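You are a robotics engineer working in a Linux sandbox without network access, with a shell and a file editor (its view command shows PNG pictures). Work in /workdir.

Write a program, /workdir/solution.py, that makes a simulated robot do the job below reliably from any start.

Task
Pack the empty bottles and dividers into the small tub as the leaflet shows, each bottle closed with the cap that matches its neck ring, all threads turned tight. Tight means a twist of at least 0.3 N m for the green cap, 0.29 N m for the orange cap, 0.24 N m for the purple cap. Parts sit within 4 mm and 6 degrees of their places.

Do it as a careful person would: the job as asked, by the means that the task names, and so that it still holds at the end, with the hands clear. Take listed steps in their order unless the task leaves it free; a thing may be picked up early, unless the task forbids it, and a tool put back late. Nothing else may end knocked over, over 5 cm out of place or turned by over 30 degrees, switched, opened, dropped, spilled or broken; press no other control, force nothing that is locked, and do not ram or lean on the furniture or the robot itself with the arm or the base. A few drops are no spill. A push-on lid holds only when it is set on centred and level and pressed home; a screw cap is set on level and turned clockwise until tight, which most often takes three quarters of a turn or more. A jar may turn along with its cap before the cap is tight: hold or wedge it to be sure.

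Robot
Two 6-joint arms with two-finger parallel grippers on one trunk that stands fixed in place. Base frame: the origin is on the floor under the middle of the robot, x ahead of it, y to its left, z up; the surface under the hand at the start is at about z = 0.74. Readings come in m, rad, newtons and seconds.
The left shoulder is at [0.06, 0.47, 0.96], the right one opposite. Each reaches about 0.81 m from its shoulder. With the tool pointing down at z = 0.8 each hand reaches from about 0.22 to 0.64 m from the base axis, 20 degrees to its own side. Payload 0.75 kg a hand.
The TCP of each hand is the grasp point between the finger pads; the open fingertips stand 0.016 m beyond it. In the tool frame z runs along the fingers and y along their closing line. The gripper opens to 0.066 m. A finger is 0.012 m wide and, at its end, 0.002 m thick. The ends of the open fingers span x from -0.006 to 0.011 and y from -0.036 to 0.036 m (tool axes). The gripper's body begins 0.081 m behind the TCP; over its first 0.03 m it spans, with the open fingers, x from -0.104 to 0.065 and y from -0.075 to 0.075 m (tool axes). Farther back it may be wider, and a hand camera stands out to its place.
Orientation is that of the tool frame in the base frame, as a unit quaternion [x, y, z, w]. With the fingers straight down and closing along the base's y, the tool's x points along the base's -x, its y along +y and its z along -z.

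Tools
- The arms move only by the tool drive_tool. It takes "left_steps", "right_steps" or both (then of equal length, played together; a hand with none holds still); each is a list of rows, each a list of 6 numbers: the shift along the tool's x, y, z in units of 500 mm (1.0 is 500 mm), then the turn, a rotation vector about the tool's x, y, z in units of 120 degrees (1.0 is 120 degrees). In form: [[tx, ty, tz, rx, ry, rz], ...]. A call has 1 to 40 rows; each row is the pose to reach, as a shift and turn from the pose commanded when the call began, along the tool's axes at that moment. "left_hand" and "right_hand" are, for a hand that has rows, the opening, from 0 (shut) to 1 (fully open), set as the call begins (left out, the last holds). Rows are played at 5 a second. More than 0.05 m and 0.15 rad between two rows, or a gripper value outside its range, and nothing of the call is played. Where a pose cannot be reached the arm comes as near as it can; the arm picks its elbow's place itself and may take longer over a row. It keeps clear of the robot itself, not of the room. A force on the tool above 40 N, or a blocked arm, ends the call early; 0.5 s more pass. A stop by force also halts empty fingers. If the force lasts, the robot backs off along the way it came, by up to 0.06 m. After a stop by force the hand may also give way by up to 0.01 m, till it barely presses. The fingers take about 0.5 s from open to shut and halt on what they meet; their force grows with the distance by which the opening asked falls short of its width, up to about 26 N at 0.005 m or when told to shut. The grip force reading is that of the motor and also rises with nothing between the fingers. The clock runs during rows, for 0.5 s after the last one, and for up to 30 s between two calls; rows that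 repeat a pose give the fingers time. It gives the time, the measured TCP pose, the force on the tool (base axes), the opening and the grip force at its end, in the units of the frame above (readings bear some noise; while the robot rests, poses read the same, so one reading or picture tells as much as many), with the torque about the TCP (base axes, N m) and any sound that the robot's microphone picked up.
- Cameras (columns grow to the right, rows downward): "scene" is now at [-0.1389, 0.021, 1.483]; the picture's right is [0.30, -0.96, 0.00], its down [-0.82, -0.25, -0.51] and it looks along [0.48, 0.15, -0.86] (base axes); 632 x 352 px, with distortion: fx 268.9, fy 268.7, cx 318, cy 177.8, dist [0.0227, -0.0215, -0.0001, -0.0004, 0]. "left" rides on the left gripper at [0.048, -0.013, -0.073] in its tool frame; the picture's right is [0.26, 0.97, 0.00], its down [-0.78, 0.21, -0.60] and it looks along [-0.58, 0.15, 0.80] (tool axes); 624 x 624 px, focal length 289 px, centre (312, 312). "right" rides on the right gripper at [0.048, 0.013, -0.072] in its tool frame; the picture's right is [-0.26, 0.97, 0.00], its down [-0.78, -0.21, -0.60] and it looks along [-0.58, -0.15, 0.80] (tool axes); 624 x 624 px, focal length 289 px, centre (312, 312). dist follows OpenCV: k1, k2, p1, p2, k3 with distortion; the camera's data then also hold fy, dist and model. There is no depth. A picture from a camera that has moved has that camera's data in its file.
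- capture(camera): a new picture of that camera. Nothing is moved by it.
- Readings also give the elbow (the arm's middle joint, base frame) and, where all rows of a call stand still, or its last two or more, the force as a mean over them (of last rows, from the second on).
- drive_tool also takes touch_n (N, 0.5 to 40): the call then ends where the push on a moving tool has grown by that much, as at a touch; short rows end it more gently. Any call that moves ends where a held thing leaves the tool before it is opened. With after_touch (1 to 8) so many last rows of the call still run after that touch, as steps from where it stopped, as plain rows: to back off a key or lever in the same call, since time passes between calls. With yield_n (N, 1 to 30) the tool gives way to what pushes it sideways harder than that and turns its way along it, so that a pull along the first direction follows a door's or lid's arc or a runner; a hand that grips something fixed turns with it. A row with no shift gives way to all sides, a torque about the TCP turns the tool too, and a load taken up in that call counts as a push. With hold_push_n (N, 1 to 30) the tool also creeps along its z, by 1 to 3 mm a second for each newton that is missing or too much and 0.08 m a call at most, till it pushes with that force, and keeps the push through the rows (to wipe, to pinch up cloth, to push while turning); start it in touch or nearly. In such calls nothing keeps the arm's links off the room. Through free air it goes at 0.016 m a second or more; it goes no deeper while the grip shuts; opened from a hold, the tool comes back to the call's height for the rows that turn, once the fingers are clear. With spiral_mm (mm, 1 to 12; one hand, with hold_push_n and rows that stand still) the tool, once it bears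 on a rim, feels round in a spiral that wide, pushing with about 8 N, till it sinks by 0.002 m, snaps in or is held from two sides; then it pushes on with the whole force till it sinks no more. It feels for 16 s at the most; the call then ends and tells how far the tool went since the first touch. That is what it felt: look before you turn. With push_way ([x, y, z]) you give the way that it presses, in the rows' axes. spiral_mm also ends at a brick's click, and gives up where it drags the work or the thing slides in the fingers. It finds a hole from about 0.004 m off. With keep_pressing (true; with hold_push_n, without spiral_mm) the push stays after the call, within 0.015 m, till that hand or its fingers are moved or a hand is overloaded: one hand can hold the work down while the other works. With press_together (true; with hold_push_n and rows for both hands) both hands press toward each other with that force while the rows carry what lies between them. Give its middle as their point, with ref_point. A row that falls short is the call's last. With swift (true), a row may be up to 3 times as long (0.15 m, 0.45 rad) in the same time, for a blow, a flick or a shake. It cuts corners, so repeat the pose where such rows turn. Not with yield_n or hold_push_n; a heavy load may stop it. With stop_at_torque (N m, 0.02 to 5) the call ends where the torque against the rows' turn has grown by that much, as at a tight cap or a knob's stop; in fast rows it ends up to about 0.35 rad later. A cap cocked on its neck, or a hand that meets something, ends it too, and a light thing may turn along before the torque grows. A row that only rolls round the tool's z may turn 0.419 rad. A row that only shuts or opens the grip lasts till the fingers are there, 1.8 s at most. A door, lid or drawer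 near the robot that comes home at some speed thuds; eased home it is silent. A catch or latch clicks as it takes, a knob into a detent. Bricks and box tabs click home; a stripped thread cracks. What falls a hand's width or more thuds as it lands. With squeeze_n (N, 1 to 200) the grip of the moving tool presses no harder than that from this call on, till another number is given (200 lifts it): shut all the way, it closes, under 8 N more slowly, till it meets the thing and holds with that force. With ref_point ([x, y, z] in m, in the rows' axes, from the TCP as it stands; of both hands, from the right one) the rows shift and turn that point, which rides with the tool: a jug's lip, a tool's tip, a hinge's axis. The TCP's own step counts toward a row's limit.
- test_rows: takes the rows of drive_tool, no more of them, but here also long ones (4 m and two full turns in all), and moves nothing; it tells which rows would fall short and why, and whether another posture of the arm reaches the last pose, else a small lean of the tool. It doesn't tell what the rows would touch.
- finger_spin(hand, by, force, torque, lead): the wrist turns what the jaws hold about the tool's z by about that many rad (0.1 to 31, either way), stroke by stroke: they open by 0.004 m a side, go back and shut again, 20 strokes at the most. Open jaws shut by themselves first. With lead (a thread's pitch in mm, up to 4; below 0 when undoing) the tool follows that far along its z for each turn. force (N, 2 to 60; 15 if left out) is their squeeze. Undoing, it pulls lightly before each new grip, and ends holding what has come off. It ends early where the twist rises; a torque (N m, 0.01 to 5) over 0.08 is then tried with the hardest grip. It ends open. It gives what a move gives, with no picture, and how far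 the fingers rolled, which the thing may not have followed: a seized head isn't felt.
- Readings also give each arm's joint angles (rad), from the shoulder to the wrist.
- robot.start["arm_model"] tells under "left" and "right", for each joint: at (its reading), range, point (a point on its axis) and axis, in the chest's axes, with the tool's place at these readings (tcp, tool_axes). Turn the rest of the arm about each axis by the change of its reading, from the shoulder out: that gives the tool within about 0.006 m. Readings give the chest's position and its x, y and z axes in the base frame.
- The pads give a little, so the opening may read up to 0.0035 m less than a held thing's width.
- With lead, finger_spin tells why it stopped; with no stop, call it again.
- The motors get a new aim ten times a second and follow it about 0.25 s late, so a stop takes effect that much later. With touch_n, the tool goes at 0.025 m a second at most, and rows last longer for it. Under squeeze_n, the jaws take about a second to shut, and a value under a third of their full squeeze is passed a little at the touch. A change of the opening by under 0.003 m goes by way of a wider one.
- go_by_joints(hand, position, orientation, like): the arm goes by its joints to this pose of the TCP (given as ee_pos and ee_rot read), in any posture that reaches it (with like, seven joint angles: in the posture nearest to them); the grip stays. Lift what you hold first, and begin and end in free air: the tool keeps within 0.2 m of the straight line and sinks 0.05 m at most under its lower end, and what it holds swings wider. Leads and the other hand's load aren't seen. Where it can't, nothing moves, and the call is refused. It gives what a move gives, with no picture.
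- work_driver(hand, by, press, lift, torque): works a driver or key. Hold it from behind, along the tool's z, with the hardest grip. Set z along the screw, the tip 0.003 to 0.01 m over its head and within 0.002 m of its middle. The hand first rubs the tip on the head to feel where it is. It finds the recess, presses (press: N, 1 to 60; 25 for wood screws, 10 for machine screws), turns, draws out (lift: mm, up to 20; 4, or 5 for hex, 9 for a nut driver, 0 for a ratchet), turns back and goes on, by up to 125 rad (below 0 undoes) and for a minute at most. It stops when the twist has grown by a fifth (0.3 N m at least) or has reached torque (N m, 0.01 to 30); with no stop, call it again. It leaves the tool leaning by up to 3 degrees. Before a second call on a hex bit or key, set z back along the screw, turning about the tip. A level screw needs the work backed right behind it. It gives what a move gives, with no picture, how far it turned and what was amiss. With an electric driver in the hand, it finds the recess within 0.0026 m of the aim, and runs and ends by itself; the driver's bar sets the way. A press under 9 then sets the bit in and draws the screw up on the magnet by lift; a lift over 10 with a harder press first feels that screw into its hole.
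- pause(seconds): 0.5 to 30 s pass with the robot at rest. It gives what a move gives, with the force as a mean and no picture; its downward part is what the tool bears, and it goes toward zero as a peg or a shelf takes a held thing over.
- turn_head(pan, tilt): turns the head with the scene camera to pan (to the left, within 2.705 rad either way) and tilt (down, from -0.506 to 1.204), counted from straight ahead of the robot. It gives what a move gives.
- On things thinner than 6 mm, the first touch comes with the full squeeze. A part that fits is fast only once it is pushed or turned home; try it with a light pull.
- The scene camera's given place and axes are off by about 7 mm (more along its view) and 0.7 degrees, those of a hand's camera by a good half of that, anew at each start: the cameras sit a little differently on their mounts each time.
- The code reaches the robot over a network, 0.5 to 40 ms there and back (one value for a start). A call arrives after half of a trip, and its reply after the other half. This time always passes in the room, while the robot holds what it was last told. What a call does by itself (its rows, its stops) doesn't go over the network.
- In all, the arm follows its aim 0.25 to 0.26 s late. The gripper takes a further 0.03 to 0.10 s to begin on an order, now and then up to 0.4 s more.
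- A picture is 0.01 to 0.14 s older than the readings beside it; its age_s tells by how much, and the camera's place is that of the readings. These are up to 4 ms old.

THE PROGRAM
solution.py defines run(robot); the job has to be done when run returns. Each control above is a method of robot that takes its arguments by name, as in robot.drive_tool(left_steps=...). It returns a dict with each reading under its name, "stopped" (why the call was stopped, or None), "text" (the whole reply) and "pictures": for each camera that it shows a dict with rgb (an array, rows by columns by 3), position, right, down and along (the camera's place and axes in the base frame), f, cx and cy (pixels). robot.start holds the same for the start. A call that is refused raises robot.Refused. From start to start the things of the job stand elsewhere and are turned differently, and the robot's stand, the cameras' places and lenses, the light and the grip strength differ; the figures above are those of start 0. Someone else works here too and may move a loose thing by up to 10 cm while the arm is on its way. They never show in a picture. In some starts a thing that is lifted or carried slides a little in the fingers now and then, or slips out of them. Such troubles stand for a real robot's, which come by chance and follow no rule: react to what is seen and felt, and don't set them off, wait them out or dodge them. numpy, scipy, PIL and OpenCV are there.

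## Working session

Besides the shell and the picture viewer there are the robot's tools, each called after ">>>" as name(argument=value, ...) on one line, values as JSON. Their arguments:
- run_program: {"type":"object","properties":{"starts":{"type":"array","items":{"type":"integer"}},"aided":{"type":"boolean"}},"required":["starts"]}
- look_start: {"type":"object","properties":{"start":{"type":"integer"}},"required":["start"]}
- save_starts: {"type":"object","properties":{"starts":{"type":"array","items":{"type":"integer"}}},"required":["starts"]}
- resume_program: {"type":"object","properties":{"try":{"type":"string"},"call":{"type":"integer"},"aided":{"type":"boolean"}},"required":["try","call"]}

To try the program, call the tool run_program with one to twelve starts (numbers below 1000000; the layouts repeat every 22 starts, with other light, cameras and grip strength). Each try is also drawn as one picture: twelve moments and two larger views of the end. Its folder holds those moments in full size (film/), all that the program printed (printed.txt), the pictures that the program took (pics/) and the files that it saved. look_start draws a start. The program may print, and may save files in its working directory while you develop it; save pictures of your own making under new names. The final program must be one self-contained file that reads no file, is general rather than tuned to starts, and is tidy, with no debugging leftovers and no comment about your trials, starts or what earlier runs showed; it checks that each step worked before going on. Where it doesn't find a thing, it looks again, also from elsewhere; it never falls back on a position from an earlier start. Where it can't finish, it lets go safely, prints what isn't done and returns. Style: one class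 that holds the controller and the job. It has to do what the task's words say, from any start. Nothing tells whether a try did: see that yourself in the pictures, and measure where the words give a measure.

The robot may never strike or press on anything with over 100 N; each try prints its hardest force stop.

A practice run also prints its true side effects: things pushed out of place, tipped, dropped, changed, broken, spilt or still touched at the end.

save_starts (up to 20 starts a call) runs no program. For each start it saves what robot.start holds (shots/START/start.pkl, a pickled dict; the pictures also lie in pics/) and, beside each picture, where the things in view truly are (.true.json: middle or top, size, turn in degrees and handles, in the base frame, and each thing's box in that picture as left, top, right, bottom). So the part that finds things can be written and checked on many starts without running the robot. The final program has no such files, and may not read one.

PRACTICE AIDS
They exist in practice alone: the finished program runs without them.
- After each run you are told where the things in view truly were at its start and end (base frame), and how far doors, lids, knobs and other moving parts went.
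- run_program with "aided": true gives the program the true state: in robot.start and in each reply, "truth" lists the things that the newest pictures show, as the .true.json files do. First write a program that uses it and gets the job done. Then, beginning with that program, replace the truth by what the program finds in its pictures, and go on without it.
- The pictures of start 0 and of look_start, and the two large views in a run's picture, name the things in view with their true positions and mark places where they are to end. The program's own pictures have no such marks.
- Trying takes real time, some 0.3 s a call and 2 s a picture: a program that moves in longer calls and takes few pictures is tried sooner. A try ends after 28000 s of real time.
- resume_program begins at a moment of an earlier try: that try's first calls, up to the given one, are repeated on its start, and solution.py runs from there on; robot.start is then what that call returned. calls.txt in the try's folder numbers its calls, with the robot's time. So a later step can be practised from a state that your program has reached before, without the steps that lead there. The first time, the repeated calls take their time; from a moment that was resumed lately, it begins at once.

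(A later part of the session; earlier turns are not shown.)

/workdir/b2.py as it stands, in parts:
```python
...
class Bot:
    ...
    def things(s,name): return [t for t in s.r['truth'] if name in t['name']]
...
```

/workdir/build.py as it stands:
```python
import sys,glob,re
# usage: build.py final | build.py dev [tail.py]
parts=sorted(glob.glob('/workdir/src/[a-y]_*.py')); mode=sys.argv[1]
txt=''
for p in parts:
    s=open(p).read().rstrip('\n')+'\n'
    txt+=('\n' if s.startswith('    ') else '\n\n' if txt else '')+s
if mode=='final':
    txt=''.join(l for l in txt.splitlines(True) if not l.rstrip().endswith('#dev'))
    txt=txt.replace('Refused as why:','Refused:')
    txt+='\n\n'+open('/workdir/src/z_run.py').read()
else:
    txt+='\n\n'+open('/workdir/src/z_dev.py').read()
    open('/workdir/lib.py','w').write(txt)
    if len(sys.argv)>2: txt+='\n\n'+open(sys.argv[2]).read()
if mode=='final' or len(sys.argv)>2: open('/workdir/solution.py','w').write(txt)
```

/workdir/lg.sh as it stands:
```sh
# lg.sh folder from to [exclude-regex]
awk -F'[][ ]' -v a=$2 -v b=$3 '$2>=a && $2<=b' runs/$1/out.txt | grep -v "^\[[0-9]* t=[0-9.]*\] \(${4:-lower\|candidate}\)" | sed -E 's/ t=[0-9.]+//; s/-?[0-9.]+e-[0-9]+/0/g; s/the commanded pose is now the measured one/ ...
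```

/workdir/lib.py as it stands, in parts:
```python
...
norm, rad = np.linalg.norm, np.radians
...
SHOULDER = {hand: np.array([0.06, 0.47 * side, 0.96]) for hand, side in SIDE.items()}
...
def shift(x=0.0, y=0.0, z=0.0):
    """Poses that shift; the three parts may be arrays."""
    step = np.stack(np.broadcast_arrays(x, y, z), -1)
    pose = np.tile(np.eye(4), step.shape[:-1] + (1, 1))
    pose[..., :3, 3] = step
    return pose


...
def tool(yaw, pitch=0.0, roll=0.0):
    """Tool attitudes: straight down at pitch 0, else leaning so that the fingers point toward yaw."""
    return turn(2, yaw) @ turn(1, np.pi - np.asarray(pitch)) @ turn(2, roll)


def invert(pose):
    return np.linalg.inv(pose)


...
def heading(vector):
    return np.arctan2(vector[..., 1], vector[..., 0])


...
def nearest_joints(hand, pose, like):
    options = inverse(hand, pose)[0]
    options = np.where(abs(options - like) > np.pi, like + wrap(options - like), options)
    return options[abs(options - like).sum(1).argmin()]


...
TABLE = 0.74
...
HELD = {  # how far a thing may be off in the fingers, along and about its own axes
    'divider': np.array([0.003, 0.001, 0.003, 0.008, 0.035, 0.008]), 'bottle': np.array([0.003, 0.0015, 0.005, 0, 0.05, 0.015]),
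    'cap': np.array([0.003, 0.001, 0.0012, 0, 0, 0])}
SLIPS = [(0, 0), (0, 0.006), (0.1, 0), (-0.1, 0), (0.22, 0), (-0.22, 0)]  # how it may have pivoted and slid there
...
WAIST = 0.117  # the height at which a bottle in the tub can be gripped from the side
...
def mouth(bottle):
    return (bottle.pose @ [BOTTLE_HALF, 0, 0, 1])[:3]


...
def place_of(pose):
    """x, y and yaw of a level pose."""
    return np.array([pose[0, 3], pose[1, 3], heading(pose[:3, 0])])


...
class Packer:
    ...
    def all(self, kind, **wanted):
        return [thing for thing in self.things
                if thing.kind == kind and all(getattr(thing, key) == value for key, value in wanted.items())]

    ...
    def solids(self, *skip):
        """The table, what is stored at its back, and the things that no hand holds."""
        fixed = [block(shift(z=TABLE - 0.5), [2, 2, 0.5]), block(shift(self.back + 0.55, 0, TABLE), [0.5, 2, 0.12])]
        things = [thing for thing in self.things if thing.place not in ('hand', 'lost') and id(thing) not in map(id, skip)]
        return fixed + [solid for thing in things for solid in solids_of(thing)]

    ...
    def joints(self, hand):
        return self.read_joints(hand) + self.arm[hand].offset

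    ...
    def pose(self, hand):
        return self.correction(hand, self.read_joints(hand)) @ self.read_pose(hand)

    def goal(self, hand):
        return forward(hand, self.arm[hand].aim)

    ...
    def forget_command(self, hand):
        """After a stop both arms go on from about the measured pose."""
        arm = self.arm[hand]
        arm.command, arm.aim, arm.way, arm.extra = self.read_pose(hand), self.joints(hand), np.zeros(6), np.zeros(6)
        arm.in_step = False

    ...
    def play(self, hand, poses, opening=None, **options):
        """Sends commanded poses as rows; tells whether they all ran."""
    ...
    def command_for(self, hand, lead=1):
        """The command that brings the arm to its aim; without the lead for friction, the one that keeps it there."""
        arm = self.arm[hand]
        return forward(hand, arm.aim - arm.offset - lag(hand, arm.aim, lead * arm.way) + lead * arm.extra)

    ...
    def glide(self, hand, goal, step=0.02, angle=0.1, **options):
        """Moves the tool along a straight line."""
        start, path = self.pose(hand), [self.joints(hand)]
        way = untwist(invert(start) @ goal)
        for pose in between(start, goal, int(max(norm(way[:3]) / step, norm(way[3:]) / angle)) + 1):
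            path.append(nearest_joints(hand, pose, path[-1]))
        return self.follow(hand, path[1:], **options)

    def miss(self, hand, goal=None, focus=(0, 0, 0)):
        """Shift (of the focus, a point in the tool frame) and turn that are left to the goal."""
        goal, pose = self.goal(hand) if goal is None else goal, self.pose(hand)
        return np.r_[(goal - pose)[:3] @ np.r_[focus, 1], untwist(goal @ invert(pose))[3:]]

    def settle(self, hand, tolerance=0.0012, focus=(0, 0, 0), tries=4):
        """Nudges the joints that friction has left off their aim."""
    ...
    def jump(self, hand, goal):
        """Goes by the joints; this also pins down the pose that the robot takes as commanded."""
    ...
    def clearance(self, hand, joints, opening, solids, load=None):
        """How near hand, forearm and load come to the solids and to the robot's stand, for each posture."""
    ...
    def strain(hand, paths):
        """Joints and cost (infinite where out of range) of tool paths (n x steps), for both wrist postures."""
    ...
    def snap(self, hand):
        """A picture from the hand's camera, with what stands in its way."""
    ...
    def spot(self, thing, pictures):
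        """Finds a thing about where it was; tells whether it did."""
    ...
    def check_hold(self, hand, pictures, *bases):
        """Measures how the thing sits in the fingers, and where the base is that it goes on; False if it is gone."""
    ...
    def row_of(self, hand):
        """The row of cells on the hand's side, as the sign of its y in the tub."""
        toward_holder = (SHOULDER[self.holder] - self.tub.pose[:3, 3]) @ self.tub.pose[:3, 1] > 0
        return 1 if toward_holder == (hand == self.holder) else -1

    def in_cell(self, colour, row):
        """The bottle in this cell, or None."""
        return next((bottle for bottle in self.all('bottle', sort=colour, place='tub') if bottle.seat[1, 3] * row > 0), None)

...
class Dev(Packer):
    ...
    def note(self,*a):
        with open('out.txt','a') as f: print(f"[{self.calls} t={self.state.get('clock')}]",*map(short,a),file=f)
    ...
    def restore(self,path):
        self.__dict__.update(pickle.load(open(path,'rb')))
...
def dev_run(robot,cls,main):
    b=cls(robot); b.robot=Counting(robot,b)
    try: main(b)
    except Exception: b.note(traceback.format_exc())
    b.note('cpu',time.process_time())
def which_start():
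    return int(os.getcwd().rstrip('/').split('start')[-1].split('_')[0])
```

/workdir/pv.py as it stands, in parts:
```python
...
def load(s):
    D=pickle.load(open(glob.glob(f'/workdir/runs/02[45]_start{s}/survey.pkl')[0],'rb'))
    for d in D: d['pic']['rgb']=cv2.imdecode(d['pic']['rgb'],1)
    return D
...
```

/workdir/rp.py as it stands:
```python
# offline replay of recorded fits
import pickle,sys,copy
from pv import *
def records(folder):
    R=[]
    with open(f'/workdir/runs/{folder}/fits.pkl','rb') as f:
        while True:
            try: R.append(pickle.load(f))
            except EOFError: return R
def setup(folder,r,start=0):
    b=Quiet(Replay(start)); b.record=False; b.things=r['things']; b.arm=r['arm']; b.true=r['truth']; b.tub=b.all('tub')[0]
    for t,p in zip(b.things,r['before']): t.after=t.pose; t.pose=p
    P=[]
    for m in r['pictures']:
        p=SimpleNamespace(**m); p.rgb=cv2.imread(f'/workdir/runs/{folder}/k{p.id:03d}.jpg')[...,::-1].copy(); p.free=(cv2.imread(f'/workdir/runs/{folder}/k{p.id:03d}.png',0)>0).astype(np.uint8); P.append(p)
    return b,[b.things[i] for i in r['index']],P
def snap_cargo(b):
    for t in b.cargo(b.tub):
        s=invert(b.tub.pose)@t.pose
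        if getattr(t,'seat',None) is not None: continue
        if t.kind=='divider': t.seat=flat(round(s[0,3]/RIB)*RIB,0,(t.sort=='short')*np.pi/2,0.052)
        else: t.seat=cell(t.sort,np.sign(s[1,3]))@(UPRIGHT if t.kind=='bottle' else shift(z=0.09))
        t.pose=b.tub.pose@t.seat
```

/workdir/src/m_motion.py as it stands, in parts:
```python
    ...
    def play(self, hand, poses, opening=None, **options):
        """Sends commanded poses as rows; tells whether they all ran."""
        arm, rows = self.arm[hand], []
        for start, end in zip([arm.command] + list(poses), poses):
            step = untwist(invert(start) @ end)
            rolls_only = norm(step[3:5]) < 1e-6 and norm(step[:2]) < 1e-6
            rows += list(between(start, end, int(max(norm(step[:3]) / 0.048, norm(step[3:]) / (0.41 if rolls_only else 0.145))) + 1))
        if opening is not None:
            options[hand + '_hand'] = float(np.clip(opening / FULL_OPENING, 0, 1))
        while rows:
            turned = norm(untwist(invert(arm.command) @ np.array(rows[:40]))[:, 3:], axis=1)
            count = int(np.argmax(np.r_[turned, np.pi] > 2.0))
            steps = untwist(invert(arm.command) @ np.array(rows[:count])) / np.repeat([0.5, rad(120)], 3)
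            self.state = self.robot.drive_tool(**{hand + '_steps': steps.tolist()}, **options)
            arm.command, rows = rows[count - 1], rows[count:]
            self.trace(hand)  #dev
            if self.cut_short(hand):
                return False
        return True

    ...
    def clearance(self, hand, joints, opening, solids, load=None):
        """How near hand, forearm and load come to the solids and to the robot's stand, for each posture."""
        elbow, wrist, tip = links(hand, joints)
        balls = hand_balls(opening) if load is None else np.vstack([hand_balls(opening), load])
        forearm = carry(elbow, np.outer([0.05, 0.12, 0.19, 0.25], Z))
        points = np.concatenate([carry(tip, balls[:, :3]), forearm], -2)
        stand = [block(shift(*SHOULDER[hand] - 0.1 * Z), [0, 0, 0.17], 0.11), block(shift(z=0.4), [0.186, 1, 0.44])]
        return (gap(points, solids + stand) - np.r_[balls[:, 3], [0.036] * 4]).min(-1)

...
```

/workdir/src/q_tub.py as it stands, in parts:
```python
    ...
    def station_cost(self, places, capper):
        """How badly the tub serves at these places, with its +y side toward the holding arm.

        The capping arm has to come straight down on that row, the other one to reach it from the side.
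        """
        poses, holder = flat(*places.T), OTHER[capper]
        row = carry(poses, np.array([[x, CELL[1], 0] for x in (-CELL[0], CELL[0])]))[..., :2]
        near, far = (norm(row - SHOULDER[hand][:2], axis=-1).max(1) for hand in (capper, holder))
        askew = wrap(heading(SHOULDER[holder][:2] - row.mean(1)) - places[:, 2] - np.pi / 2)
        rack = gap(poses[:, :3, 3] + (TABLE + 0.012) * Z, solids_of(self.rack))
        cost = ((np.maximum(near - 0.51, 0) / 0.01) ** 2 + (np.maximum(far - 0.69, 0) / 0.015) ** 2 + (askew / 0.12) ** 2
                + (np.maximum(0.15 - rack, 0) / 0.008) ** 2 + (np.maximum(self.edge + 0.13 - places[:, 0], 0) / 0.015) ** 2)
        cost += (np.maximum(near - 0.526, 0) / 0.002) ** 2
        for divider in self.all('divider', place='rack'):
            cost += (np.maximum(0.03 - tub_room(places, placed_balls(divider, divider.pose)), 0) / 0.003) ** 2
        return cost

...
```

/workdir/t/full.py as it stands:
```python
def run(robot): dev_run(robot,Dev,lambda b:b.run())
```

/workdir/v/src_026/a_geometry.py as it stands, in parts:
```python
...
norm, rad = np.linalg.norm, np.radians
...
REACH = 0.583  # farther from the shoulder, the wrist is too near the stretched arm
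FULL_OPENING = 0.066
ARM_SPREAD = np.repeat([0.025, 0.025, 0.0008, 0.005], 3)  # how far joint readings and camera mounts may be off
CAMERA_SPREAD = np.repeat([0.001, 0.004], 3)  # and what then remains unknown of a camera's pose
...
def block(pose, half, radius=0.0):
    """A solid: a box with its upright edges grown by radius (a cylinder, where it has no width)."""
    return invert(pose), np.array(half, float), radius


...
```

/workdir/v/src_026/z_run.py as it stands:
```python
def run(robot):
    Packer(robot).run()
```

```bash
cd /workdir && bash lg.sh 027_start15 650 760 'candidate\|tighten' 200 | tail -40; grep ' hold ' runs/027_*/out.txt | awk '{print $1,$5,$14,$15}' | tr '\n' ';' | cut -c1-2500; cat st.py; cat t/p6.py; cat pt.sh; cat plan_test.py
```

```text
[650] stroke cap purple k126 297.4 True [0.2668 0.1867 0.9411] yaws -165.0 76.0 wrist 154 | err [-2.87 0.5942 -0.9861] tilt 0 in tub [64.6 28.6 188.5] true [63.9 30.9 189.5]
[656] regrip 0.0295 [0.2689 0.1849 0.9419]
[658] !! left stopped in row 9 (left hand): the torque grew by the amount asked;  [close_bottles close_bottle screw roll play]
[658] stroke cap purple k126 450.9 False [0.2693 0.1863 0.9415] yaws 42.0 75.0 wrist 10 | err [-2.719 1.292 -0.9776] tilt 0 in tub [63.9 27.5 189.5] true [63.0 30.5 190.5]
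[662] closed cap purple k126 0.325 | err [-6.1 -2.8 -2.5] tilt 0 in tub [65.2 32.6 188.0] true [63.0 30.5 190.5]
[664] checkpoint cap0purple call 664 cpu 51.83 wall 15:47:16
[672] spot tub small k127 0.8546 [-5.3 -2.7 0.0 0.0 0.0 17.2] | err [-1.244 -0.2898 0] tilt 0 yaw 0.2158
[673] lower 0.05 [-0.5 0.8 -1.3 2.0 2.7 3.4]
[674] lower 0 [-0.3237 0.3698 -1.647 3.188 3.127 1.998]
[676] steered tub small k127 [0.001211 0.005502 1.7] [-1.4 0.4 -2.6 3.4 11.3 13.4] | err [-1.2 -15.3 0.0] tilt 0 yaw 88.22
[679] spot tub small k128 0.8301 [-10.5 -4.0 0.0 0.0 0.0 -91.7] | err [-0.8992 1.363 0] tilt 0 yaw 0.3653
[679] station [0.3451 0.2014 -1.948] [0.34 0.19 2.74] 224.5 1.547
[682] spot tub small k129 0.7215 [2.209 -2.241 0 0 0 1.418] | err [-3.8 0.1 0.0] tilt 0 yaw 0.4466
[683] lower 0.05 [0.7603 -0.9406 -1.421 -0.06376 0.2142 0.6646]
[684] lower 0 [-0.4819 1.036 -1.18 -1.201 2.516 -1.997]
[686] steered tub small k129 [-0.005101 -0.01136 1.547] [0.4 2.0 -2.3 4.5 3.8 19.0] | err [10.2 18.1 0.0] tilt 0 yaw -83.55
[689] spot tub small k130 0.8086 [-4.2 -9.3 0.0 0.0 0.0 -86.9] | err [-2.38 -0.1901 0] tilt 0 yaw 0.1016
[689] station [0.3296 0.1818 -0.4869] [0.34 0.19 2.74] 0.9966 0.08549
[689] aside cap green [0.2699 -0.334 0] [0.258 0.005 0] 5.733
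[693] spot cap green k131 0.8889 [0.4256 0.6719 0 0 0 0] | err [2.32 0.6604 0] tilt 0
[699] take right cap green width 0.0299 miss [-0.7552 -0.2573 -0.1086 1.233 -0.1144 2.88]
[702] held cap green k132 0 0 [0.8235] [-0.4964 -0.1975 -1.67 0 0 0] | err [1.365 0.3183 1.569] tilt 0
[703] lower 0.012 [-0.3813 0.9088 -0.1894 -0.5344 2.03 -0.01655]
[704] lower 0.0005 [-0.2 -0.2 -1.8 -4.6 -0.3 -0.5]
[707] spot cap green k133 0.8889 [0.06548 -1.333 0 0 0 0] | err [1.065 0.6668 0] tilt 0
[711] spot cap green k134 0.8889 [0.8566 -2.106 0 0 0 0] | err [1.922 -1.439 0] tilt 0
[714] take left cap green width 0.0295 miss [-0.4254 -0.4137 -0.5466 -0.001294 2.395 1.301]
[718] Traceback (most recent call last):
[725] cpu 53.93
runs/027_start13/out.txt:[497 green 1.522 0.009561;runs/027_start13/out.txt:[558 orange 3.909 0.008914;runs/027_start13/out.txt:[597 orange 4.05 0.009607;runs/027_start13/out.txt:[652 purple 8.759 0.007118;runs/027_start13/out.txt:[690 purple 9.841 0.007754;runs/027_start13/out.txt:[725 purple 9.546 0.008819;runs/027_start15/out.txt:[518 green 1.997 0.009561;runs/027_start15/out.txt:[573 orange 3.151 0.009349;runs/027_start15/out.txt:[631 purple 12.99 0.007197;runs/027_start16/out.txt:[618 green 1.514 0.009561;runs/027_start16/out.txt:[677 orange 3.883 0.008914;runs/027_start16/out.txt:[713 orange 3.831 0.009138;runs/027_start16/out.txt:[756 orange 3.746 0.009481;runs/027_start16/out.txt:[798 orange 3.724 0.009574;runs/027_start16/out.txt:[851 purple 2.242 0.009561;runs/027_start16/out.txt:[947 green 2.638 0.006846;runs/027_start16/out.txt:[1013 orange 4.043 0.008914;runs/027_start16/out.txt:[1088 purple 1.538 0.009561;runs/027_start17/out.txt:[527 green 1.429 0.009561;runs/027_start17/out.txt:[583 orange 3.494 0.01137;runs/027_start17/out.txt:[638 purple 2.836 0.009561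;runs/027_start17/out.txt:[729 green 2.355 0.009561;runs/027_start17/out.txt:[796 orange 3.743 0.008914;runs/027_start17/out.txt:[867 purple 1.522 0.009561;runs/027_start4/out.txt:[482 green 1.658 0.009561;runs/027_start4/out.txt:[533 orange 3.741 0.008914;runs/027_start4/out.txt:[590 purple 2.047 0.007454;runs/027_start4/out.txt:[679 green 8.729 0.002849;runs/027_start4/out.txt:[746 orange 1.437 0.009561;runs/027_start4/out.txt:[808 purple 3.452 0.01137;runs/027_start5/out.txt:[535 green 1.261 0.009561;runs/027_start5/out.txt:[595 orange 2.411 0.009349;runs/027_start5/out.txt:[635 orange 2.581 0.01137;runs/027_start5/out.txt:[693 purple 2.108 0.009561;runs/027_start5/out.txt:[777 green 1.221 0.009561;runs/027_start5/out.txt:[851 orange 1.969 0.009349;runs/027_start5/out.txt:[927 purple 2.588 0.009561;
from pv import *
for s in range(22):
    b=Quiet(Replay(s)); b.truth_world(truth(s)); b.edge=min(t.pose[0,3] for t in b.things if t.kind=='cap')-0.03
    try: b.edge=pickle.load(open(glob.glob(f'runs/02[56]_start{s}/cp_survey.pkl')[0],'rb'))['edge']
    except Exception: pass
    b.choose_sides(); p=b.station; l0=b.station_cost(p[None],b.capper)[0]
    for d in b.all('divider'): d.place='tub'
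    row=carry(flat(*p),np.array([[x,CELL[1],0] for x in(-CELL[0],CELL[0])]))[:,:2]
    print(s,b.capper[0],p.round(3),'edge %.3f least %.1f %.1f near %.3f far %.3f rack %.3f'%(b.edge,l0,b.station_cost(p[None],b.capper)[0],*[norm(row-SHOULDER[h][:2],axis=1).max() for h in(b.capper,b.holder)],gap(np.r_[p[:2],.752][None],solids_of(b.rack))[0]))
b.choose_sides()
b.things.sort(key=lambda t:-t.pose[0,3] if t.kind=='divider' else -9)
try: b.pack_dividers(); b.pack_bottles(); b.close_bottles(); b.centre_bottles()
except RuntimeError: print([f.name for f in traceback.extract_tb(sys.exc_info()[2])],b.log[-3:]); raise
finally: print('  asides',sum(l.startswith('aside') for l in b.log),'drags',sum(l.startswith('drag') for l in b.log),[l[6:] for l in b.log if l.startswith(('route'))],'holds',max([float(l.split()[1]) for l in b.log if l.startswith('hold')],default=0))
(OMP_NUM_THREADS=1 python3 plan_test.py "${2:-range(11)}" "$(cat $1)" > v/pa.txt 2>&1 &
OMP_NUM_THREADS=1 python3 plan_test.py "${3:-range(11,22)}" "$(cat $1)" > v/pb.txt 2>&1; wait); cat v/pa.txt v/pb.txt
import sys; from lib import *
from tr import truth
import lay
class Refused(Exception): pass
class Fake:
    """kinematic stand-in: rows are reached exactly"""
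    Refused=Refused
    def __init__(s,start):
        r=pickle.load(open(f'/workdir/shots/{start}/start.pkl','rb')); s.start=dict(r); s.start['text']=''; s.st=dict(s.start); s.cmd={}
        s.q={h:np.delete(r[h+'_joint angles'],2) for h in SIDE}; s.cmd={h:forward(h,s.q[h]) for h in SIDE}; s.owner=None
    def put(s,h):
        a=s.owner.arm[h]; q=a.aim if np.abs(a.aim-s.q[h]).max()<9 else s.q[h]; T=forward(h,q); s.q[h]=q
        s.st=dict(s.st); s.st[h+'_joint angles']=list(np.insert(q,2,0)); s.st[h+'_ee_pos']=list(T[:3,3]); s.st[h+'_ee_rot']=list(Rotation.from_matrix(T[:3,:3]).as_quat()); return s.st
    def go_by_joints(s,hand,**k): s.st['clock']+=2; return s.put(hand)
    def drive_tool(s,**k):
        h='left' if 'left_steps' in k else 'right'; s.st['clock']+=0.5+0.2*len(k[h+'_steps'])
        if h+'_hand' in k: s.st[h+'_gripper_width']=max(k[h+'_hand']*0.066,s.owner.expect if k[h+'_hand']==0 else 0)
        return s.put(h)
class Offline(Dev):
    expect=0.002
    def look_at(self,thing,*a): return True
    def snap(self,hand): return None
    def spot(self,*a): return True
    def fit(self,things,*a): return [1]*len(things)
    def trace(self,*a): pass
    def tell(self,*a):
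        if a[1]=="hold": self.holdcost=a[4]
    def yaws(self): return ""
    def checkpoint(self,*a): pass
    def screw(self,b): return True
    def tighten(self,w): return w
    def note(self,*a):

        if a[0] not in('lower','take','pinch'): self.log.append(' '.join(str(np.round(x,3) if isinstance(x,(float,np.ndarray)) else x) for x in a))
    def take(self,plan):
        self.expect=np.mean(plan.grasps.width); r=super().take(plan); self.expect=0.002; return r
    def hold_bottle(self,b):
        self.expect=0.052; r=super().hold_bottle(b); self.log.append("hold %.1f"%self.holdcost); self.expect=0.002; return r
EDGE={0:.245,3:.27,4:.25,6:.25,8:.255,12:.24,14:.31,15:.21,17:.255,18:.305,19:.235,21:.22}
def make_one(s,cls=None):
    f=Fake(s); b=(cls or Offline)(f); f.owner=b; b.robot=Counting(f,b); b.log=[]; b.truth_world(truth(s))
    b.edge=EDGE.get(s,b.all('divider',sort='long')[0].pose[0,3]-0.14); b.back=b.edge+0.48
    return b
def picture(b,tag):
    im=np.full((395,624,3),255,np.uint8); px=lay.px
    cv2.line(im,px((b.edge,1)),px((b.edge,-1)),(0,0,0)); cv2.line(im,px((b.back,1)),px((b.back,-1)),(0,0,0))
    for t in b.things:
        col={'green':(0,160,0),'orange':(0,120,255),'purple':(160,0,160)}.get(t.sort,(255,0,0))
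        if t.kind=='tub': cv2.polylines(im,[np.array([px(p) for p in carry(t.pose,np.array([[1,1,0],[1,-1,0],[-1,-1,0],[-1,1,0]])*[*TUB_HALF,0])])],True,(0,0,0))
        else:
            for x,y,z,r in placed_balls(t,t.pose): cv2.circle(im,px((x,y)),int(r*416),col)
    cv2.putText(im,tag,(5,20),0,0.6,(0,0,0)); return im[60:360]
if __name__=='__main__':
    I=[]
    for s in eval(sys.argv[1]):
        b=make_one(s); t00=time.time(); err=''
        try: exec(sys.argv[2])
        except RuntimeError as e: err=str(e)
        print(s,b.capper,b.station,'calls',b.calls,'t',round(b.state['clock']),'cpu',round(time.time()-t00),err)
        if len(sys.argv)>3: print('   '+'\n   '.join(b.log))
        I.append(picture(b,f'{s} {err}'))
    while len(I)%3: I.append(I[0]*0)
    cv2.imwrite('v/a.png',np.vstack([np.hstack(I[i:i+3]) for i in range(0,len(I),3)]))
```

```bash
cd /workdir && python3 build.py dev t/full.py && cat > h1.py <<'E'
from rp import *
R=records('027_start15'); r=R[-1]; b,T,P=setup('027_start15',r,15)
for t in b.things: t.pose=t.after
b.capper,b.holder='left','right'; b.back=0.7
bottle=b.in_cell('green',b.row_of('right')); hand='right'
print(mouth(bottle),place_of(b.tub.pose))
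inward = heading(-b.row_of(hand) * b.tub.pose[:3, 1])
for pitch in (60,65,70,74,78,82,86):
  line=''
  for yaw in range(-18,19,3):
    poses = shift(*mouth(bottle)[:2], TABLE + WAIST) @ tool(inward + rad([yaw]), rad(pitch), np.pi) @ shift(z=-0.007)
    paths = shift(z=np.array([0.02, 0, 0])) @ poses[:, None] @ shift(z=np.array([-0.062, -0.04, 0]))
    j,c=b.strain(hand,paths); k=c[:,0].argmin(); room=b.clearance(hand,j[k,0],0.062,b.solids(*b.all('bottle',place='tub')))
    line+=' %4.0f/%3.0f(%.2f)'%(c[k,0],room.min()*1000,abs(j[k,0,:,4]).min())
  print(pitch,line)
E
python3 h1.py
```

```text
[0.2567 0.1835 0.932 ] [ 0.3296  0.1818 -0.4869]
60     0/-20(0.58)    0/-20(0.52)    0/-20(0.46)    0/-20(0.40)    0/-20(0.35)    1/-20(0.29)    2/-20(0.23)    3/-20(0.18)    5/-16(0.12)  inf/ -9(0.08)  inf/ -2(0.07)  inf/  5(0.10)    4/ 11(0.15)
65     0/-33(0.61)    0/-33(0.55)    0/-33(0.50)    0/-33(0.45)    0/-33(0.40)    0/-33(0.35)    1/-28(0.30)    1/-22(0.27)    2/-16(0.24)  inf/-15(0.22)  inf/-10(0.22)    2/ -2(0.23)    2/  7(0.25)
70     0/-45(0.66)    0/-45(0.61)    0/-45(0.56)    0/-44(0.52)    0/-39(0.48)    0/-33(0.44)    0/-31(0.41)    0/-31(0.39)    0/-28(0.37)  inf/-20(0.36)  inf/-11(0.36)    1/ -2(0.36)    0/  7(0.38)
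74     0/-54(0.71)    0/-53(0.67)    0/-48(0.63)    0/-43(0.59)    0/-43(0.56)    0/-43(0.53)    0/-43(0.51)    0/-36(0.49)    1/-27(0.47)  inf/-19(0.46)  inf/-15(0.46)    2/ -6(0.47)    0/  4(0.48)
78     0/-56(0.77)    0/-56(0.73)    0/-56(0.70)    0/-56(0.67)    0/-56(0.64)    0/-49(0.62)    0/-42(0.60)    0/-34(0.59)    1/-31(0.57)  inf/-25(0.57)  inf/-16(0.57)  inf/ -6(0.57)    0/  4(0.58)
82     0/-67(0.84)    0/-67(0.81)    0/-67(0.78)    0/-61(0.75)    0/-55(0.73)    0/-47(0.71)    0/-44(0.69)    0/-42(0.68)    2/-33(0.67)  inf/-24(0.67)  inf/-15(0.67)  inf/ -5(0.67)    1/  1(0.68)
86     0/-76(0.90)    0/-71(0.88)    0/-65(0.85)    0/-58(0.83)    0/-57(0.81)    0/-56(0.80)    0/-48(0.79)    0/-40(0.78)  inf/-31(0.77)  inf/-23(0.77)  inf/-14(0.77)  inf/ -5(0.77)    1/ -1(0.77)
```

```bash
cd /workdir && cp -r src v/src_027 && python3 st.py > v/st_old.txt; python3 - <<'E'
import re
p='src/q_tub.py'; s=open(p).read()
s=s.replace("""        cost += (np.maximum(near - 0.526, 0) / 0.002) ** 2
""","""        stand = row[..., 0].min(1) + 0.18 * poses[:, 0, 1] - STAND[0]  # room for the hand that comes from the side
        cost += (np.maximum(near - 0.526, 0) / 0.002) ** 2 + (np.maximum(0.04 - stand, 0) / 0.008) ** 2
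""")
open(p,'w').write(s)
p='src/a_geometry.py'; s=open(p).read()
s=s.replace("FULL_OPENING = 0.066\n","STAND = np.array([0.186, 1, 0.84])  # how far the robot's own stand reaches\nFULL_OPENING = 0.066\n")
open(p,'w').write(s)
p='src/m_motion.py'; s=open(p).read()
s=s.replace("block(shift(z=0.4), [0.186, 1, 0.44])","block(shift(), STAND)")
s=s.replace("rolls_only = norm(step[3:5]) < 1e-6 and norm(step[:2]) < 1e-6","rolls_only = norm(step[:5]) < 1e-4")
open(p,'w').write(s)
E
python3 build.py dev t/full.py; python3 st.py > v/st_new.txt; paste -d'\n' v/st_old.txt v/st_new.txt | uniq
```

```text
0 r [ 0.385 -0.175  0.454] edge 0.262 least 0.3 0.3 near 0.511 far 0.694 rack 0.238
1 r [ 0.415 -0.2    0.454] edge 0.310 least 11.2 10.7 near 0.517 far 0.731 rack 0.192
2 r [ 0.385 -0.175  0.454] edge 0.259 least 0.1 0.1 near 0.511 far 0.694 rack 0.228
3 l [0.385 0.175 2.688] edge 0.259 least 0.1 0.1 near 0.511 far 0.694 rack 0.168
4 l [0.385 0.175 2.688] edge 0.256 least 0.1 0.1 near 0.511 far 0.694 rack 0.277
5 r [ 0.41  -0.195  0.506] edge 0.307 least 8.6 8.6 near 0.515 far 0.723 rack 0.147
6 l [0.385 0.175 2.688] edge 0.256 least 0.1 0.1 near 0.511 far 0.694 rack 0.200
7 l [0.39  0.18  2.688] edge 0.265 least 0.6 0.6 near 0.511 far 0.701 rack 0.152
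8 l [0.385 0.175 2.688] edge 0.262 least 0.3 0.3 near 0.511 far 0.694 rack 0.188
9 r [ 0.385 -0.175  0.454] edge 0.256 least 0.1 0.1 near 0.511 far 0.694 rack 0.229
10 r [ 0.385 -0.175  0.454] edge 0.256 least 0.1 0.1 near 0.511 far 0.694 rack 0.178
11 r [ 0.38  -0.195  0.401] edge 0.256 least 2.4 2.4 near 0.494 far 0.712 rack 0.160
12 r [ 0.385 -0.175  0.454] edge 0.259 least 0.1 0.1 near 0.511 far 0.694 rack 0.183
13 l [0.375 0.175 2.688] edge 0.211 least 0.0 0.0 near 0.504 far 0.688 rack 0.152
13 l [0.38  0.175 2.688] edge 0.211 least 0.0 0.0 near 0.507 far 0.691 rack 0.152
14 l [0.415 0.185 2.635] edge 0.319 least 10.5 10.5 near 0.525 far 0.716 rack 0.266
15 l [0.34 0.19 2.74] edge 0.208 least 0.0 0.0 near 0.469 far 0.687 rack 0.243
15 l [0.38  0.175 2.688] edge 0.208 least 0.0 0.0 near 0.507 far 0.691 rack 0.227
16 r [ 0.405 -0.18   0.506] edge 0.299 least 5.2 5.2 near 0.521 far 0.708 rack 0.271
17 r [ 0.395 -0.175  0.506] edge 0.278 least 1.7 1.7 near 0.517 far 0.699 rack 0.313
18 r [ 0.415 -0.185  0.506] edge 0.316 least 9.7 9.7 near 0.525 far 0.716 rack 0.224
19 l [0.4   0.18  2.635] edge 0.287 least 3.0 3.0 near 0.518 far 0.706 rack 0.245
20 r [ 0.4   -0.18   0.506] edge 0.291 least 3.7 3.7 near 0.518 far 0.706 rack 0.236
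21 l [0.345 0.195 2.74 ] edge 0.214 least 0.1 0.1 near 0.469 far 0.694 rack 0.151
21 l [0.37  0.185 2.74 ] edge 0.214 least 0.5 0.4 near 0.494 far 0.698 rack 0.150
```

```bash
cd /workdir && cat t/full.py; ls t; bash lg.sh 027_start16 676 690 'candidate' 150; ls runs/027_start16/cp*
```

```text
def run(robot): dev_run(robot,Dev,lambda b:b.run())
full.py
p1.py
p2.py
p3.py
p4.py
p5.py
p6.py
x1.py
x2.py
x3.py
x4.py
x5.py
x6.py
x7.py
x8.py
[677] hold bottle orange k146 0.0509 [0.7438 -0.2468 -1.124 0.6525 -0.9067 3.005] 3.883 0.008914 0.8596 | err [-2.972 -0.4052 0] tilt 0 in tub [-2.6 -
[678] spot bottle orange k147 0.8167 [0.0 -3.4 -3.0 -0.0 -0.0 0.0] | err [-3.1 -4.9 -0.0] tilt 0 in tub [-0.4 -32.3 98.0] true [-1.7 -33.1 98.0]
[678] held cap orange k147 0 0 [0.8235 0.8167] [-0.8743 0.01752 -0.3676 0 0 0] | err [-3.5 -4.3 -1.6] tilt 0 in tub [2.4 -32.1 229.9] true [1.0 -32.2 
[678] cap hover cap orange k147 [2.3 1.4 -37.9 -2.1 -1.8 -1.0] [-1.689 0.01752 -1.27] | err [-3.5 -4.3 -1.6] tilt 0 in tub [2.4 -32.1 229.9] true [1.0
[683] spot bottle orange k148 0.756 [0 -0.00118 -0.3883 0 0 0] | err [-3.8 -5.2 -1.0] tilt 0 in tub [-0.5 -31.9 98.0] true [-2.6 -32.6 99.0]
[683] held cap orange k148 0 0 [0.7647 0.6879] [0.1787 0.06826 -0.1117 0 0 0] | err [-2.9 -4.6 -1.0] tilt 0 in tub [-0.7 -32.5 205.5] true [-1.7 -33.1
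[683] held cap orange k148 0 0.006 [0.7647 0.7013] [-0.6076 -0.004761 1.777 0 0 0] | err [-3.6 -4.8 -2.9] tilt 0 in tub [0.0 -32.7 203.6] true [-1.7 -
[683] cap hover cap orange k148 [-0.0 -0.1 -13.5 -0.2 0.6 -0.2] [-1.51 0.08578 -1.382] | err [-2.9 -4.6 -1.0] tilt 0 in tub [-0.7 -32.5 205.5] true [-
[684] lower 0.004 [-1.4 -1.0 -3.4 -5.1 8.1 -0.0]
[685] lower 0.001 [-1.6 -1.4 -5.6 -7.4 9.8 0.1]
[685] cap down cap orange k148 [-1.6 -1.4 -6.6 -7.4 9.8 0.1] yaws 74.0 -27.0 wrist -149 | err [-3.2 -4.3 -1.9] tilt 1 in tub [-2.9 -32.9 198.6] true [
runs/027_start16/cp_bottles.pkl
runs/027_start16/cp_cap0green.pkl
runs/027_start16/cp_cap0orange.pkl
runs/027_start16/cp_cap0purple.pkl
runs/027_start16/cp_cap1green.pkl
runs/027_start16/cp_cap1orange.pkl
runs/027_start16/cp_cap1purple.pkl
runs/027_start16/cp_dividers.pkl
runs/027_start16/cp_survey.pkl
```

```bash
cd /workdir && cat > t/peck.py <<'E'
def main(b):
    s=which_start(); call={16:683,13:659}[s]; f=f'/workdir/runs/027_start{s}/'
    b.restore(f+'cp_cap0green.pkl'); R=[]
    with open(f+'fits.pkl','rb') as g:
        while True:
            r=pickle.load(g)
            if r['call']>call: break
            R.append(r)
    r=[r for r in R if r['call']==call and r['things'][r['index'][0]].kind=='cap'][0]
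    b.things,b.arm=r['things'],r['arm']; b.tub=b.all('tub')[0]; b.rack=b.all('rack')[0]; b.calls=call
    cap,bottle=[b.things[i] for i in r['index']]; hand=b.capper; arm=b.arm[hand]; arm.held=cap
    arm.hold=invert(b.pose(hand))@cap.pose
    yaw=heading(-b.pose(hand)[:3,0]); T=tool(yaw); goal=shift(*mouth(bottle)-(T@arm.hold)[:3,3])@T
    b.note('goal',b.miss(hand,goal)*1000)
    def rel():
        c=cap.pose[:3,3]; tc,tb=[min([t for t in b.true if t['name'].endswith(k)],key=lambda t:norm(np.array(t['centre'][:2])-c[:2])) for k in('cap','bottle')]
        return T[:3,:3].T@(np.array(tc['centre'])-tb['centre']-0.094*Z)*1000,tc['tilt']
    def off(): return -T[:3,:3].T@b.miss(hand,goal)[:3]*1000
    for dx,dy in [(0,0),(-1,0),(-2,0),(-3,0),(-4,0),(0,0),(1,0),(2,0),(-1,1),(-1,2),(-1,3),(-1,-1),(-1,-2),(-1,-3),(-1,0)]:
        aim=goal@shift(dx/1000,dy/1000)
        b.glide(hand,shift(z=0.011)@aim); b.settle(hand,0.0007); o1=off(); r1=rel()
        b.glide(hand,shift(z=0.002)@aim,step=0.005)
        b.note('peck',dx,dy,'hover',o1.round(1),r1[0].round(1),'down',off().round(1),rel()[0].round(1),rel()[1])
    for dx,dy in [(1.5,0),(-1,2.5)]:
        aim=goal@shift(dx/1000,dy/1000)
        b.glide(hand,shift(z=0.011)@aim); b.settle(hand,0.0007); b.glide(hand,shift(z=0.007)@aim,step=0.005)
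        b.play(hand,[arm.command]*10,hold_push_n=3,spiral_mm=3)
        b.note('spiral',dx,dy,off().round(1),rel()[0].round(1),rel()[1],b.state['text'][-500:])
        b.forget_command(hand); b.jump(hand,nearest_joints(hand,shift(z=0.014)@goal,b.joints(hand)))
def run(robot): dev_run(robot,Dev,main)
E
python3 build.py dev t/peck.py
```

```text
(no output)
```

>>> resume_program(try="runs/027_start16", call=683, aided=true)

```text
start 16: the program ran to its end; ended at 1330 s after 85 calls; force stops 0; side effects: empty peach2 is still touched; empty peach2/cap is still touched; picture: runs/028_start16/film.png
truly, at the start (base frame, m): small tub middle [0.568, 0.117, 0.785], turned 178.0 degrees; long divider middle [0.369, 0.126, 0.796], turned -89.0 degrees; short divider middle [0.297, 0.124, 0.796], turned -89.0 degrees; short divider middle [0.333, 0.125, 0.796], turned -89.0 degrees; small lime bottle middle [0.536, 0.273, 0.767], turned 90.0 degrees; small lime bottle middle [0.56, -0.276, 0.767], turned 92.0 degrees; small peach bottle middle [0.542, -0.181, 0.767], turned -90.0 degrees; small peach bottle middle [0.616, 0.487, 0.767], turned -95.0 degrees; small cherry bottle middle [0.541, 0.383, 0.767], turned 94.0 degrees; small cherry bottle middle [0.602, -0.065, 0.767], turned 100.0 degrees; green cap middle [0.331, -0.209, 0.747], turned -93.0 degrees; green cap middle [0.329, 0.275, 0.747], turned -84.0 degrees; orange cap middle [0.344, 0.455, 0.747], turned -88.0 degrees; orange cap middle [0.338, -0.048, 0.747], turned -98.0 degrees; purple cap middle [0.41, -0.293, 0.747], turned -87.0 degrees; purple cap middle [0.333, 0.354, 0.747], turned -81.0 degrees
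truly, at the end (base frame, m): small tub middle [0.395, -0.165, 0.785], turned -152.0 degrees; long divider middle [0.396, -0.165, 0.792], turned -153.0 degrees; short divider middle [0.424, -0.15, 0.792], turned -62.0 degrees; short divider middle [0.366, -0.18, 0.792], turned -63.0 degrees; small lime bottle middle [0.44, -0.109, 0.838], turned -51.0 degrees; small lime bottle middle [0.468, -0.162, 0.838], turned 73.0 degrees; small peach bottle middle [0.411, -0.192, 0.838], turned 113.0 degrees; small peach bottle middle [0.383, -0.135, 0.838], turned -25.0 degrees; small cherry bottle middle [0.326, -0.167, 0.838], turned -37.0 degrees; small cherry bottle middle [0.352, -0.222, 0.838], turned 73.0 degrees; green cap middle [0.44, -0.109, 0.928], turned 26.0 degrees; green cap middle [0.329, 0.275, 0.747], turned -84.0 degrees; orange cap middle [0.344, 0.455, 0.747], turned -88.0 degrees; orange cap middle [0.379, -0.136, 0.954], turned 72.0 degrees; purple cap middle [0.315, -0.457, 0.747], turned -89.0 degrees; purple cap middle [0.333, 0.354, 0.747], turned -81.0 degrees
```

```bash
cd /workdir; cut -c1-330 runs/028_start16/out.txt
```

```text
[683 t=1183.4] goal [-0.0 -0.4 -13.5 -2.0 8.3 0.0]
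[686 t=1187.7] peck 0 0 hover [-0.2 -0.5 -10.4] [-1.0 -0.3 -9.0] down [2.6 -1.5 -7.0] [0.3 -1.0 -8.0] 1
[692 t=1196.0] peck -1 0 hover [-0.5 0.4 -11.4] [-2.2 0.4 -10.0] down [-0.8 0.3 -3.7] [-2.2 0.4 -1] 1
[698 t=1204.1] peck -2 0 hover [-1.2 0.2 -11.2] [-1.9 -0.5 -9.0] down [-0 0.7 -2.8] [0 0 1] 0
[703 t=1210.9] peck -3 0 hover [-3.2 -0.1 -11.3] [-2.6 -1.7 -8.0] down [-0.8 -0.3 -6.5] [-1.9 -0.5 -7.0] 1
[709 t=1219.2] peck -4 0 hover [-4.3 0.7 -11.1] [-5.3 0.6 -11.0] down [-1.8 -0.4 -6.4] [-4.1 -0.1 -7.0] 1
[713 t=1224.6] peck 0 0 hover [0.6 -0.3 -11.2] [-1.0 -0.3 -11.0] down [2.0 -0.6 -6.7] [-1.0 -0.3 -7.0] 1
[719 t=1232.9] peck 1 0 hover [0.6 0.6 -11.6] [-2.2 0.4 -11.0] down [0.6 0.9 -2.9] [-1.2 0.7 -1] 0
[724 t=1239.8] peck 2 0 hover [2.4 -0.2 -11.0] [1.0 0.3 -10.0] down [3.8 -0.6 -7.8] [1.0 0.3 -7.0] 1
[730 t=1247.9] peck -1 1 hover [-0.3 1.1 -11.4] [-2.2 0.4 -10.0] down [1.1 0.6 -7.8] [-1.0 -0.3 -7.0] 1
[736 t=1256.2] peck -1 2 hover [-0.2 1.8 -12.0] [-1.5 1.7 -10.0] down [1.1 1.7 -7.8] [-1.7 2.6 -7.0] 1
[742 t=1264.7] peck -1 3 hover [-1.0 3.2 -11.1] [-3.0 3.3 -10.0] down [1.0 2.8 -6.9] [-1.7 2.6 -7.0] 1
[745 t=1268.9] peck -1 -1 hover [-1.3 -0.7 -11.0] [-4.1 -0.1 -11.0] down [-0.2 -1.0 -6.6] [-2.9 -0.8 -7.0] 1
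[750 t=1275.7] peck -1 -2 hover [-0.9 -1.7 -10.8] [-3.6 -2.0 -11.0] down [1.0 -1.6 -6.7] [-1.7 -1.5 -7.0] 1
[756 t=1283.9] peck -1 -3 hover [-1.7 -2.9 -10.5] [-4.3 -3.2 -10.0] down [0.8 -3.0 -6.9] [-2.4 -2.7 -7.0] 1
[758 t=1286.7] peck -1 0 hover [-0.8 0.5 -10.4] [-4.4 0.9 -10.0] down [-0.4 0.1 -6.6] [-3.2 0.2 -7.0] 1
[762 t=1306.9] !! right stopped in row 10 (right hand): it sank and bears again, or is held from two sides; the commanded pose is now the measured one the right tool went since the first touch: [0.0002, -0.0006, -0.001] [<module> run dev_run main play]
[762 t=1306.9] spiral 1.5 0 [3.8 0.3 0.7] [1.7 1.5 -0] 1 ht_joint angles: [0.805, 0.415, 0.0, 1.391, 0.012, 1.328, -2.637]
right_elbow: [0.1819, -0.3429, 1.21]
right joints allow a turn about the tool's z of: [5.585, -0.349]
the right tool went since the first touch: [0.0002, -0.0006, -0.001]
chest position: [0.0001, -0.0001, 0.9599]
chest axes: [[1.0, 0.0, 0.0], [0.0, 1.0, 0.0], [0.0, 0.0, 1.0]]
head pan, tilt: [0.258, 0.885]
stopped in row 10 (right hand): it sank and bears again, or is held from two sides; the commanded pose is now the measured one
[767 t=1329.6] !! right None the right tool went since the first touch: [-0.0011, 0.001, -0.0006] [<module> run dev_run main play]
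[767 t=1329.6] spiral -1 2.5 [0.5 0.2 -5.9] [-3.2 0.2 -7.0] 4 orce: [0.38, 0.83, 8.75]
right_ft_torque: [0.24, -0.1, -0.07]
right_gripper_width: 0.0295
right_grip_force: 33.2
right_joint angles: [0.822, 0.36, 0.0, 1.457, -0.019, 1.257, -2.602]
right_elbow: [0.1701, -0.3519, 1.22]
right joints allow a turn about the tool's z of: [5.585, -0.349]
the right tool went since the first touch: [-0.0011, 0.001, -0.0006]
chest position: [-0.0001, 0.0, 0.9599]
chest axes: [[1.0, 0.0, 0.0002], [0.0, 1.0, -0.0001], [-0.0002, 0.0001, 1.0]]
head pan, tilt: [0.258, 0.885]
[768 t=1330.4] cpu 2.482
```

```bash
cd /workdir && ls -la --time-style=full-iso runs/028_start16 | head -20; cat > t/peck.py <<'E'
def main(b):
    s=which_start(); call={16:683,13:659}[s]; f=f'/workdir/runs/027_start{s}/'
    b.restore(f+'cp_cap0green.pkl'); R=[]
    with open(f+'fits.pkl','rb') as g:
        while True:
            r=pickle.load(g)
            if r['call']>call: break
            R.append(r)
    r=[r for r in R if r['call']==call and r['things'][r['index'][0]].kind=='cap'][0]
    b.things,b.arm=r['things'],r['arm']; b.tub=b.all('tub')[0]; b.rack=b.all('rack')[0]; b.calls=call
    cap,bottle=[b.things[i] for i in r['index']]; hand=b.capper; arm=b.arm[hand]; arm.held=cap
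    arm.hold=invert(b.pose(hand))@cap.pose; b.kept=200
    yaw=heading(-b.pose(hand)[:3,0]); T=tool(yaw)
    HELD['cap'][2]=0.0002; del SLIPS[1:]
    def rel():
        c=cap.pose[:3,3]; tc,tb=[min([t for t in b.true if t['name'].endswith(k)],key=lambda t:norm(np.array(t['centre'][:2])-c[:2])) for k in('cap','bottle')]
        return T[:3,:3].T@(np.array(tc['centre'])-tb['centre']-0.094*Z)*1000,tc['tilt']
    def off(): return -T[:3,:3].T@b.miss(hand,goal)[:3]*1000
    def dip(depth):
        step=np.eye(6)[1]; angle=depth/norm((b.pose(hand)[:3,3]-SHOULDER[hand])[:2]); start=b.joints(hand)[1]
        arm.way,arm.extra=step,np.zeros(6); poses=[]
        for part,lead in((0,1),(.33,1),(.67,1),(1,1),(1,1),(1,0)):
            arm.aim=arm.aim*(1-step)+step*(start+part*angle); poses.append(b.command_for(hand,lead))
        b.play(hand,poses)
    for dx,dy in [(0,0),(0,0),(-.8,0),(.8,0),(0,.8),(0,-.8),(0,0),(-1.5,0),(1.5,0),(0,1.5),(0,-1.5),(0,0),(-.8,.8),(-.8,-.8),(.8,.8),(.8,-.8),(-2.2,0),(0,0)]:
        for attempt in range(4):
            P=[b.snap(hand)]; b.spot(bottle,P); b.check_hold(hand,P,bottle)
            goal=shift(*mouth(bottle)-(T@arm.hold)[:3,3])@T; aim=goal@shift(dx/1000,dy/1000)
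            if attempt==3 or attempt and norm(b.miss(hand,aim)[:2])<0.0007: break
            b.glide(hand,shift(z=0.012)@aim); b.settle(hand,0.0005)
        o1=off(); r1=rel()
        dip(-b.miss(hand,goal)[2]-0.002)
        b.note('peck',dx,dy,attempt,'hover',o1.round(1),r1[0].round(1),'down',off().round(1),rel()[0].round(1),rel()[1],arm.hold[:3,3]*1000)
        b.glide(hand,shift(z=0.012)@aim)
def run(robot): dev_run(robot,Dev,main)
E
python3 build.py dev t/peck.py
```

```text
total 1420
drwxr-xr-x  4 agent agent    4096 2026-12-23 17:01:15.448411769 +0000 .
drwxr-xr-x 63 agent agent    4096 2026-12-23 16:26:30.816505387 +0000 ..
-rw-r--r--  1 agent agent   17298 1970-01-01 00:00:00.000000000 +0000 calls.txt
drwxr-xr-x  2 agent agent    4096 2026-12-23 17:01:15.436411769 +0000 film
-rw-r--r--  1 agent agent 1274903 1970-01-01 00:00:00.000000000 +0000 film.png
-rw-r--r--  1 agent agent    3138 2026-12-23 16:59:20.476416932 +0000 out.txt
drwxr-xr-x  2 agent agent    4096 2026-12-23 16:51:32.645748982 +0000 pics
-rw-r--r--  1 agent agent       0 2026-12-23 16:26:31.352505363 +0000 printed.txt
-rw-r--r--  1 agent agent  116286 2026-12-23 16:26:30.821119894 +0000 solution.py
-rw-r--r--  1 agent agent   13841 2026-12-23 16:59:20.472416932 +0000 trace.txt
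```

>>> resume_program(try="runs/027_start16", call=683, aided=true)

```text
start 16: the program ran to its end; ended at 1442 s after 240 calls; force stops 0; side effects: empty peach2 is still touched; empty peach2/cap is still touched; picture: runs/029_start16/film.png
truly, at the start (base frame, m): small tub middle [0.568, 0.117, 0.785], turned 178.0 degrees; long divider middle [0.369, 0.126, 0.796], turned -89.0 degrees; short divider middle [0.297, 0.124, 0.796], turned -89.0 degrees; short divider middle [0.333, 0.125, 0.796], turned -89.0 degrees; small lime bottle middle [0.536, 0.273, 0.767], turned 90.0 degrees; small lime bottle middle [0.56, -0.276, 0.767], turned 92.0 degrees; small peach bottle middle [0.542, -0.181, 0.767], turned -90.0 degrees; small peach bottle middle [0.616, 0.487, 0.767], turned -95.0 degrees; small cherry bottle middle [0.541, 0.383, 0.767], turned 94.0 degrees; small cherry bottle middle [0.602, -0.065, 0.767], turned 100.0 degrees; green cap middle [0.331, -0.209, 0.747], turned -93.0 degrees; green cap middle [0.329, 0.275, 0.747], turned -84.0 degrees; orange cap middle [0.344, 0.455, 0.747], turned -88.0 degrees; orange cap middle [0.338, -0.048, 0.747], turned -98.0 degrees; purple cap middle [0.41, -0.293, 0.747], turned -87.0 degrees; purple cap middle [0.333, 0.354, 0.747], turned -81.0 degrees
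truly, at the end (base frame, m): small tub middle [0.394, -0.166, 0.785], turned -152.0 degrees; long divider middle [0.395, -0.166, 0.792], turned -152.0 degrees; short divider middle [0.424, -0.151, 0.792], turned -62.0 degrees; short divider middle [0.366, -0.18, 0.792], turned -62.0 degrees; small lime bottle middle [0.439, -0.109, 0.838], turned -52.0 degrees; small lime bottle middle [0.467, -0.162, 0.838], turned 73.0 degrees; small peach bottle middle [0.411, -0.192, 0.838], turned 113.0 degrees; small peach bottle middle [0.38, -0.138, 0.843], turned -25.0 degrees; small cherry bottle middle [0.325, -0.168, 0.838], turned -37.0 degrees; small cherry bottle middle [0.352, -0.223, 0.838], turned 73.0 degrees; green cap middle [0.439, -0.109, 0.928], turned 26.0 degrees; green cap middle [0.329, 0.275, 0.747], turned -84.0 degrees; orange cap middle [0.344, 0.455, 0.747], turned -88.0 degrees; orange cap middle [0.379, -0.138, 0.941], turned 73.0 degrees; purple cap middle [0.315, -0.457, 0.747], turned -89.0 degrees; purple cap middle [0.333, 0.354, 0.747], turned -81.0 degrees
```

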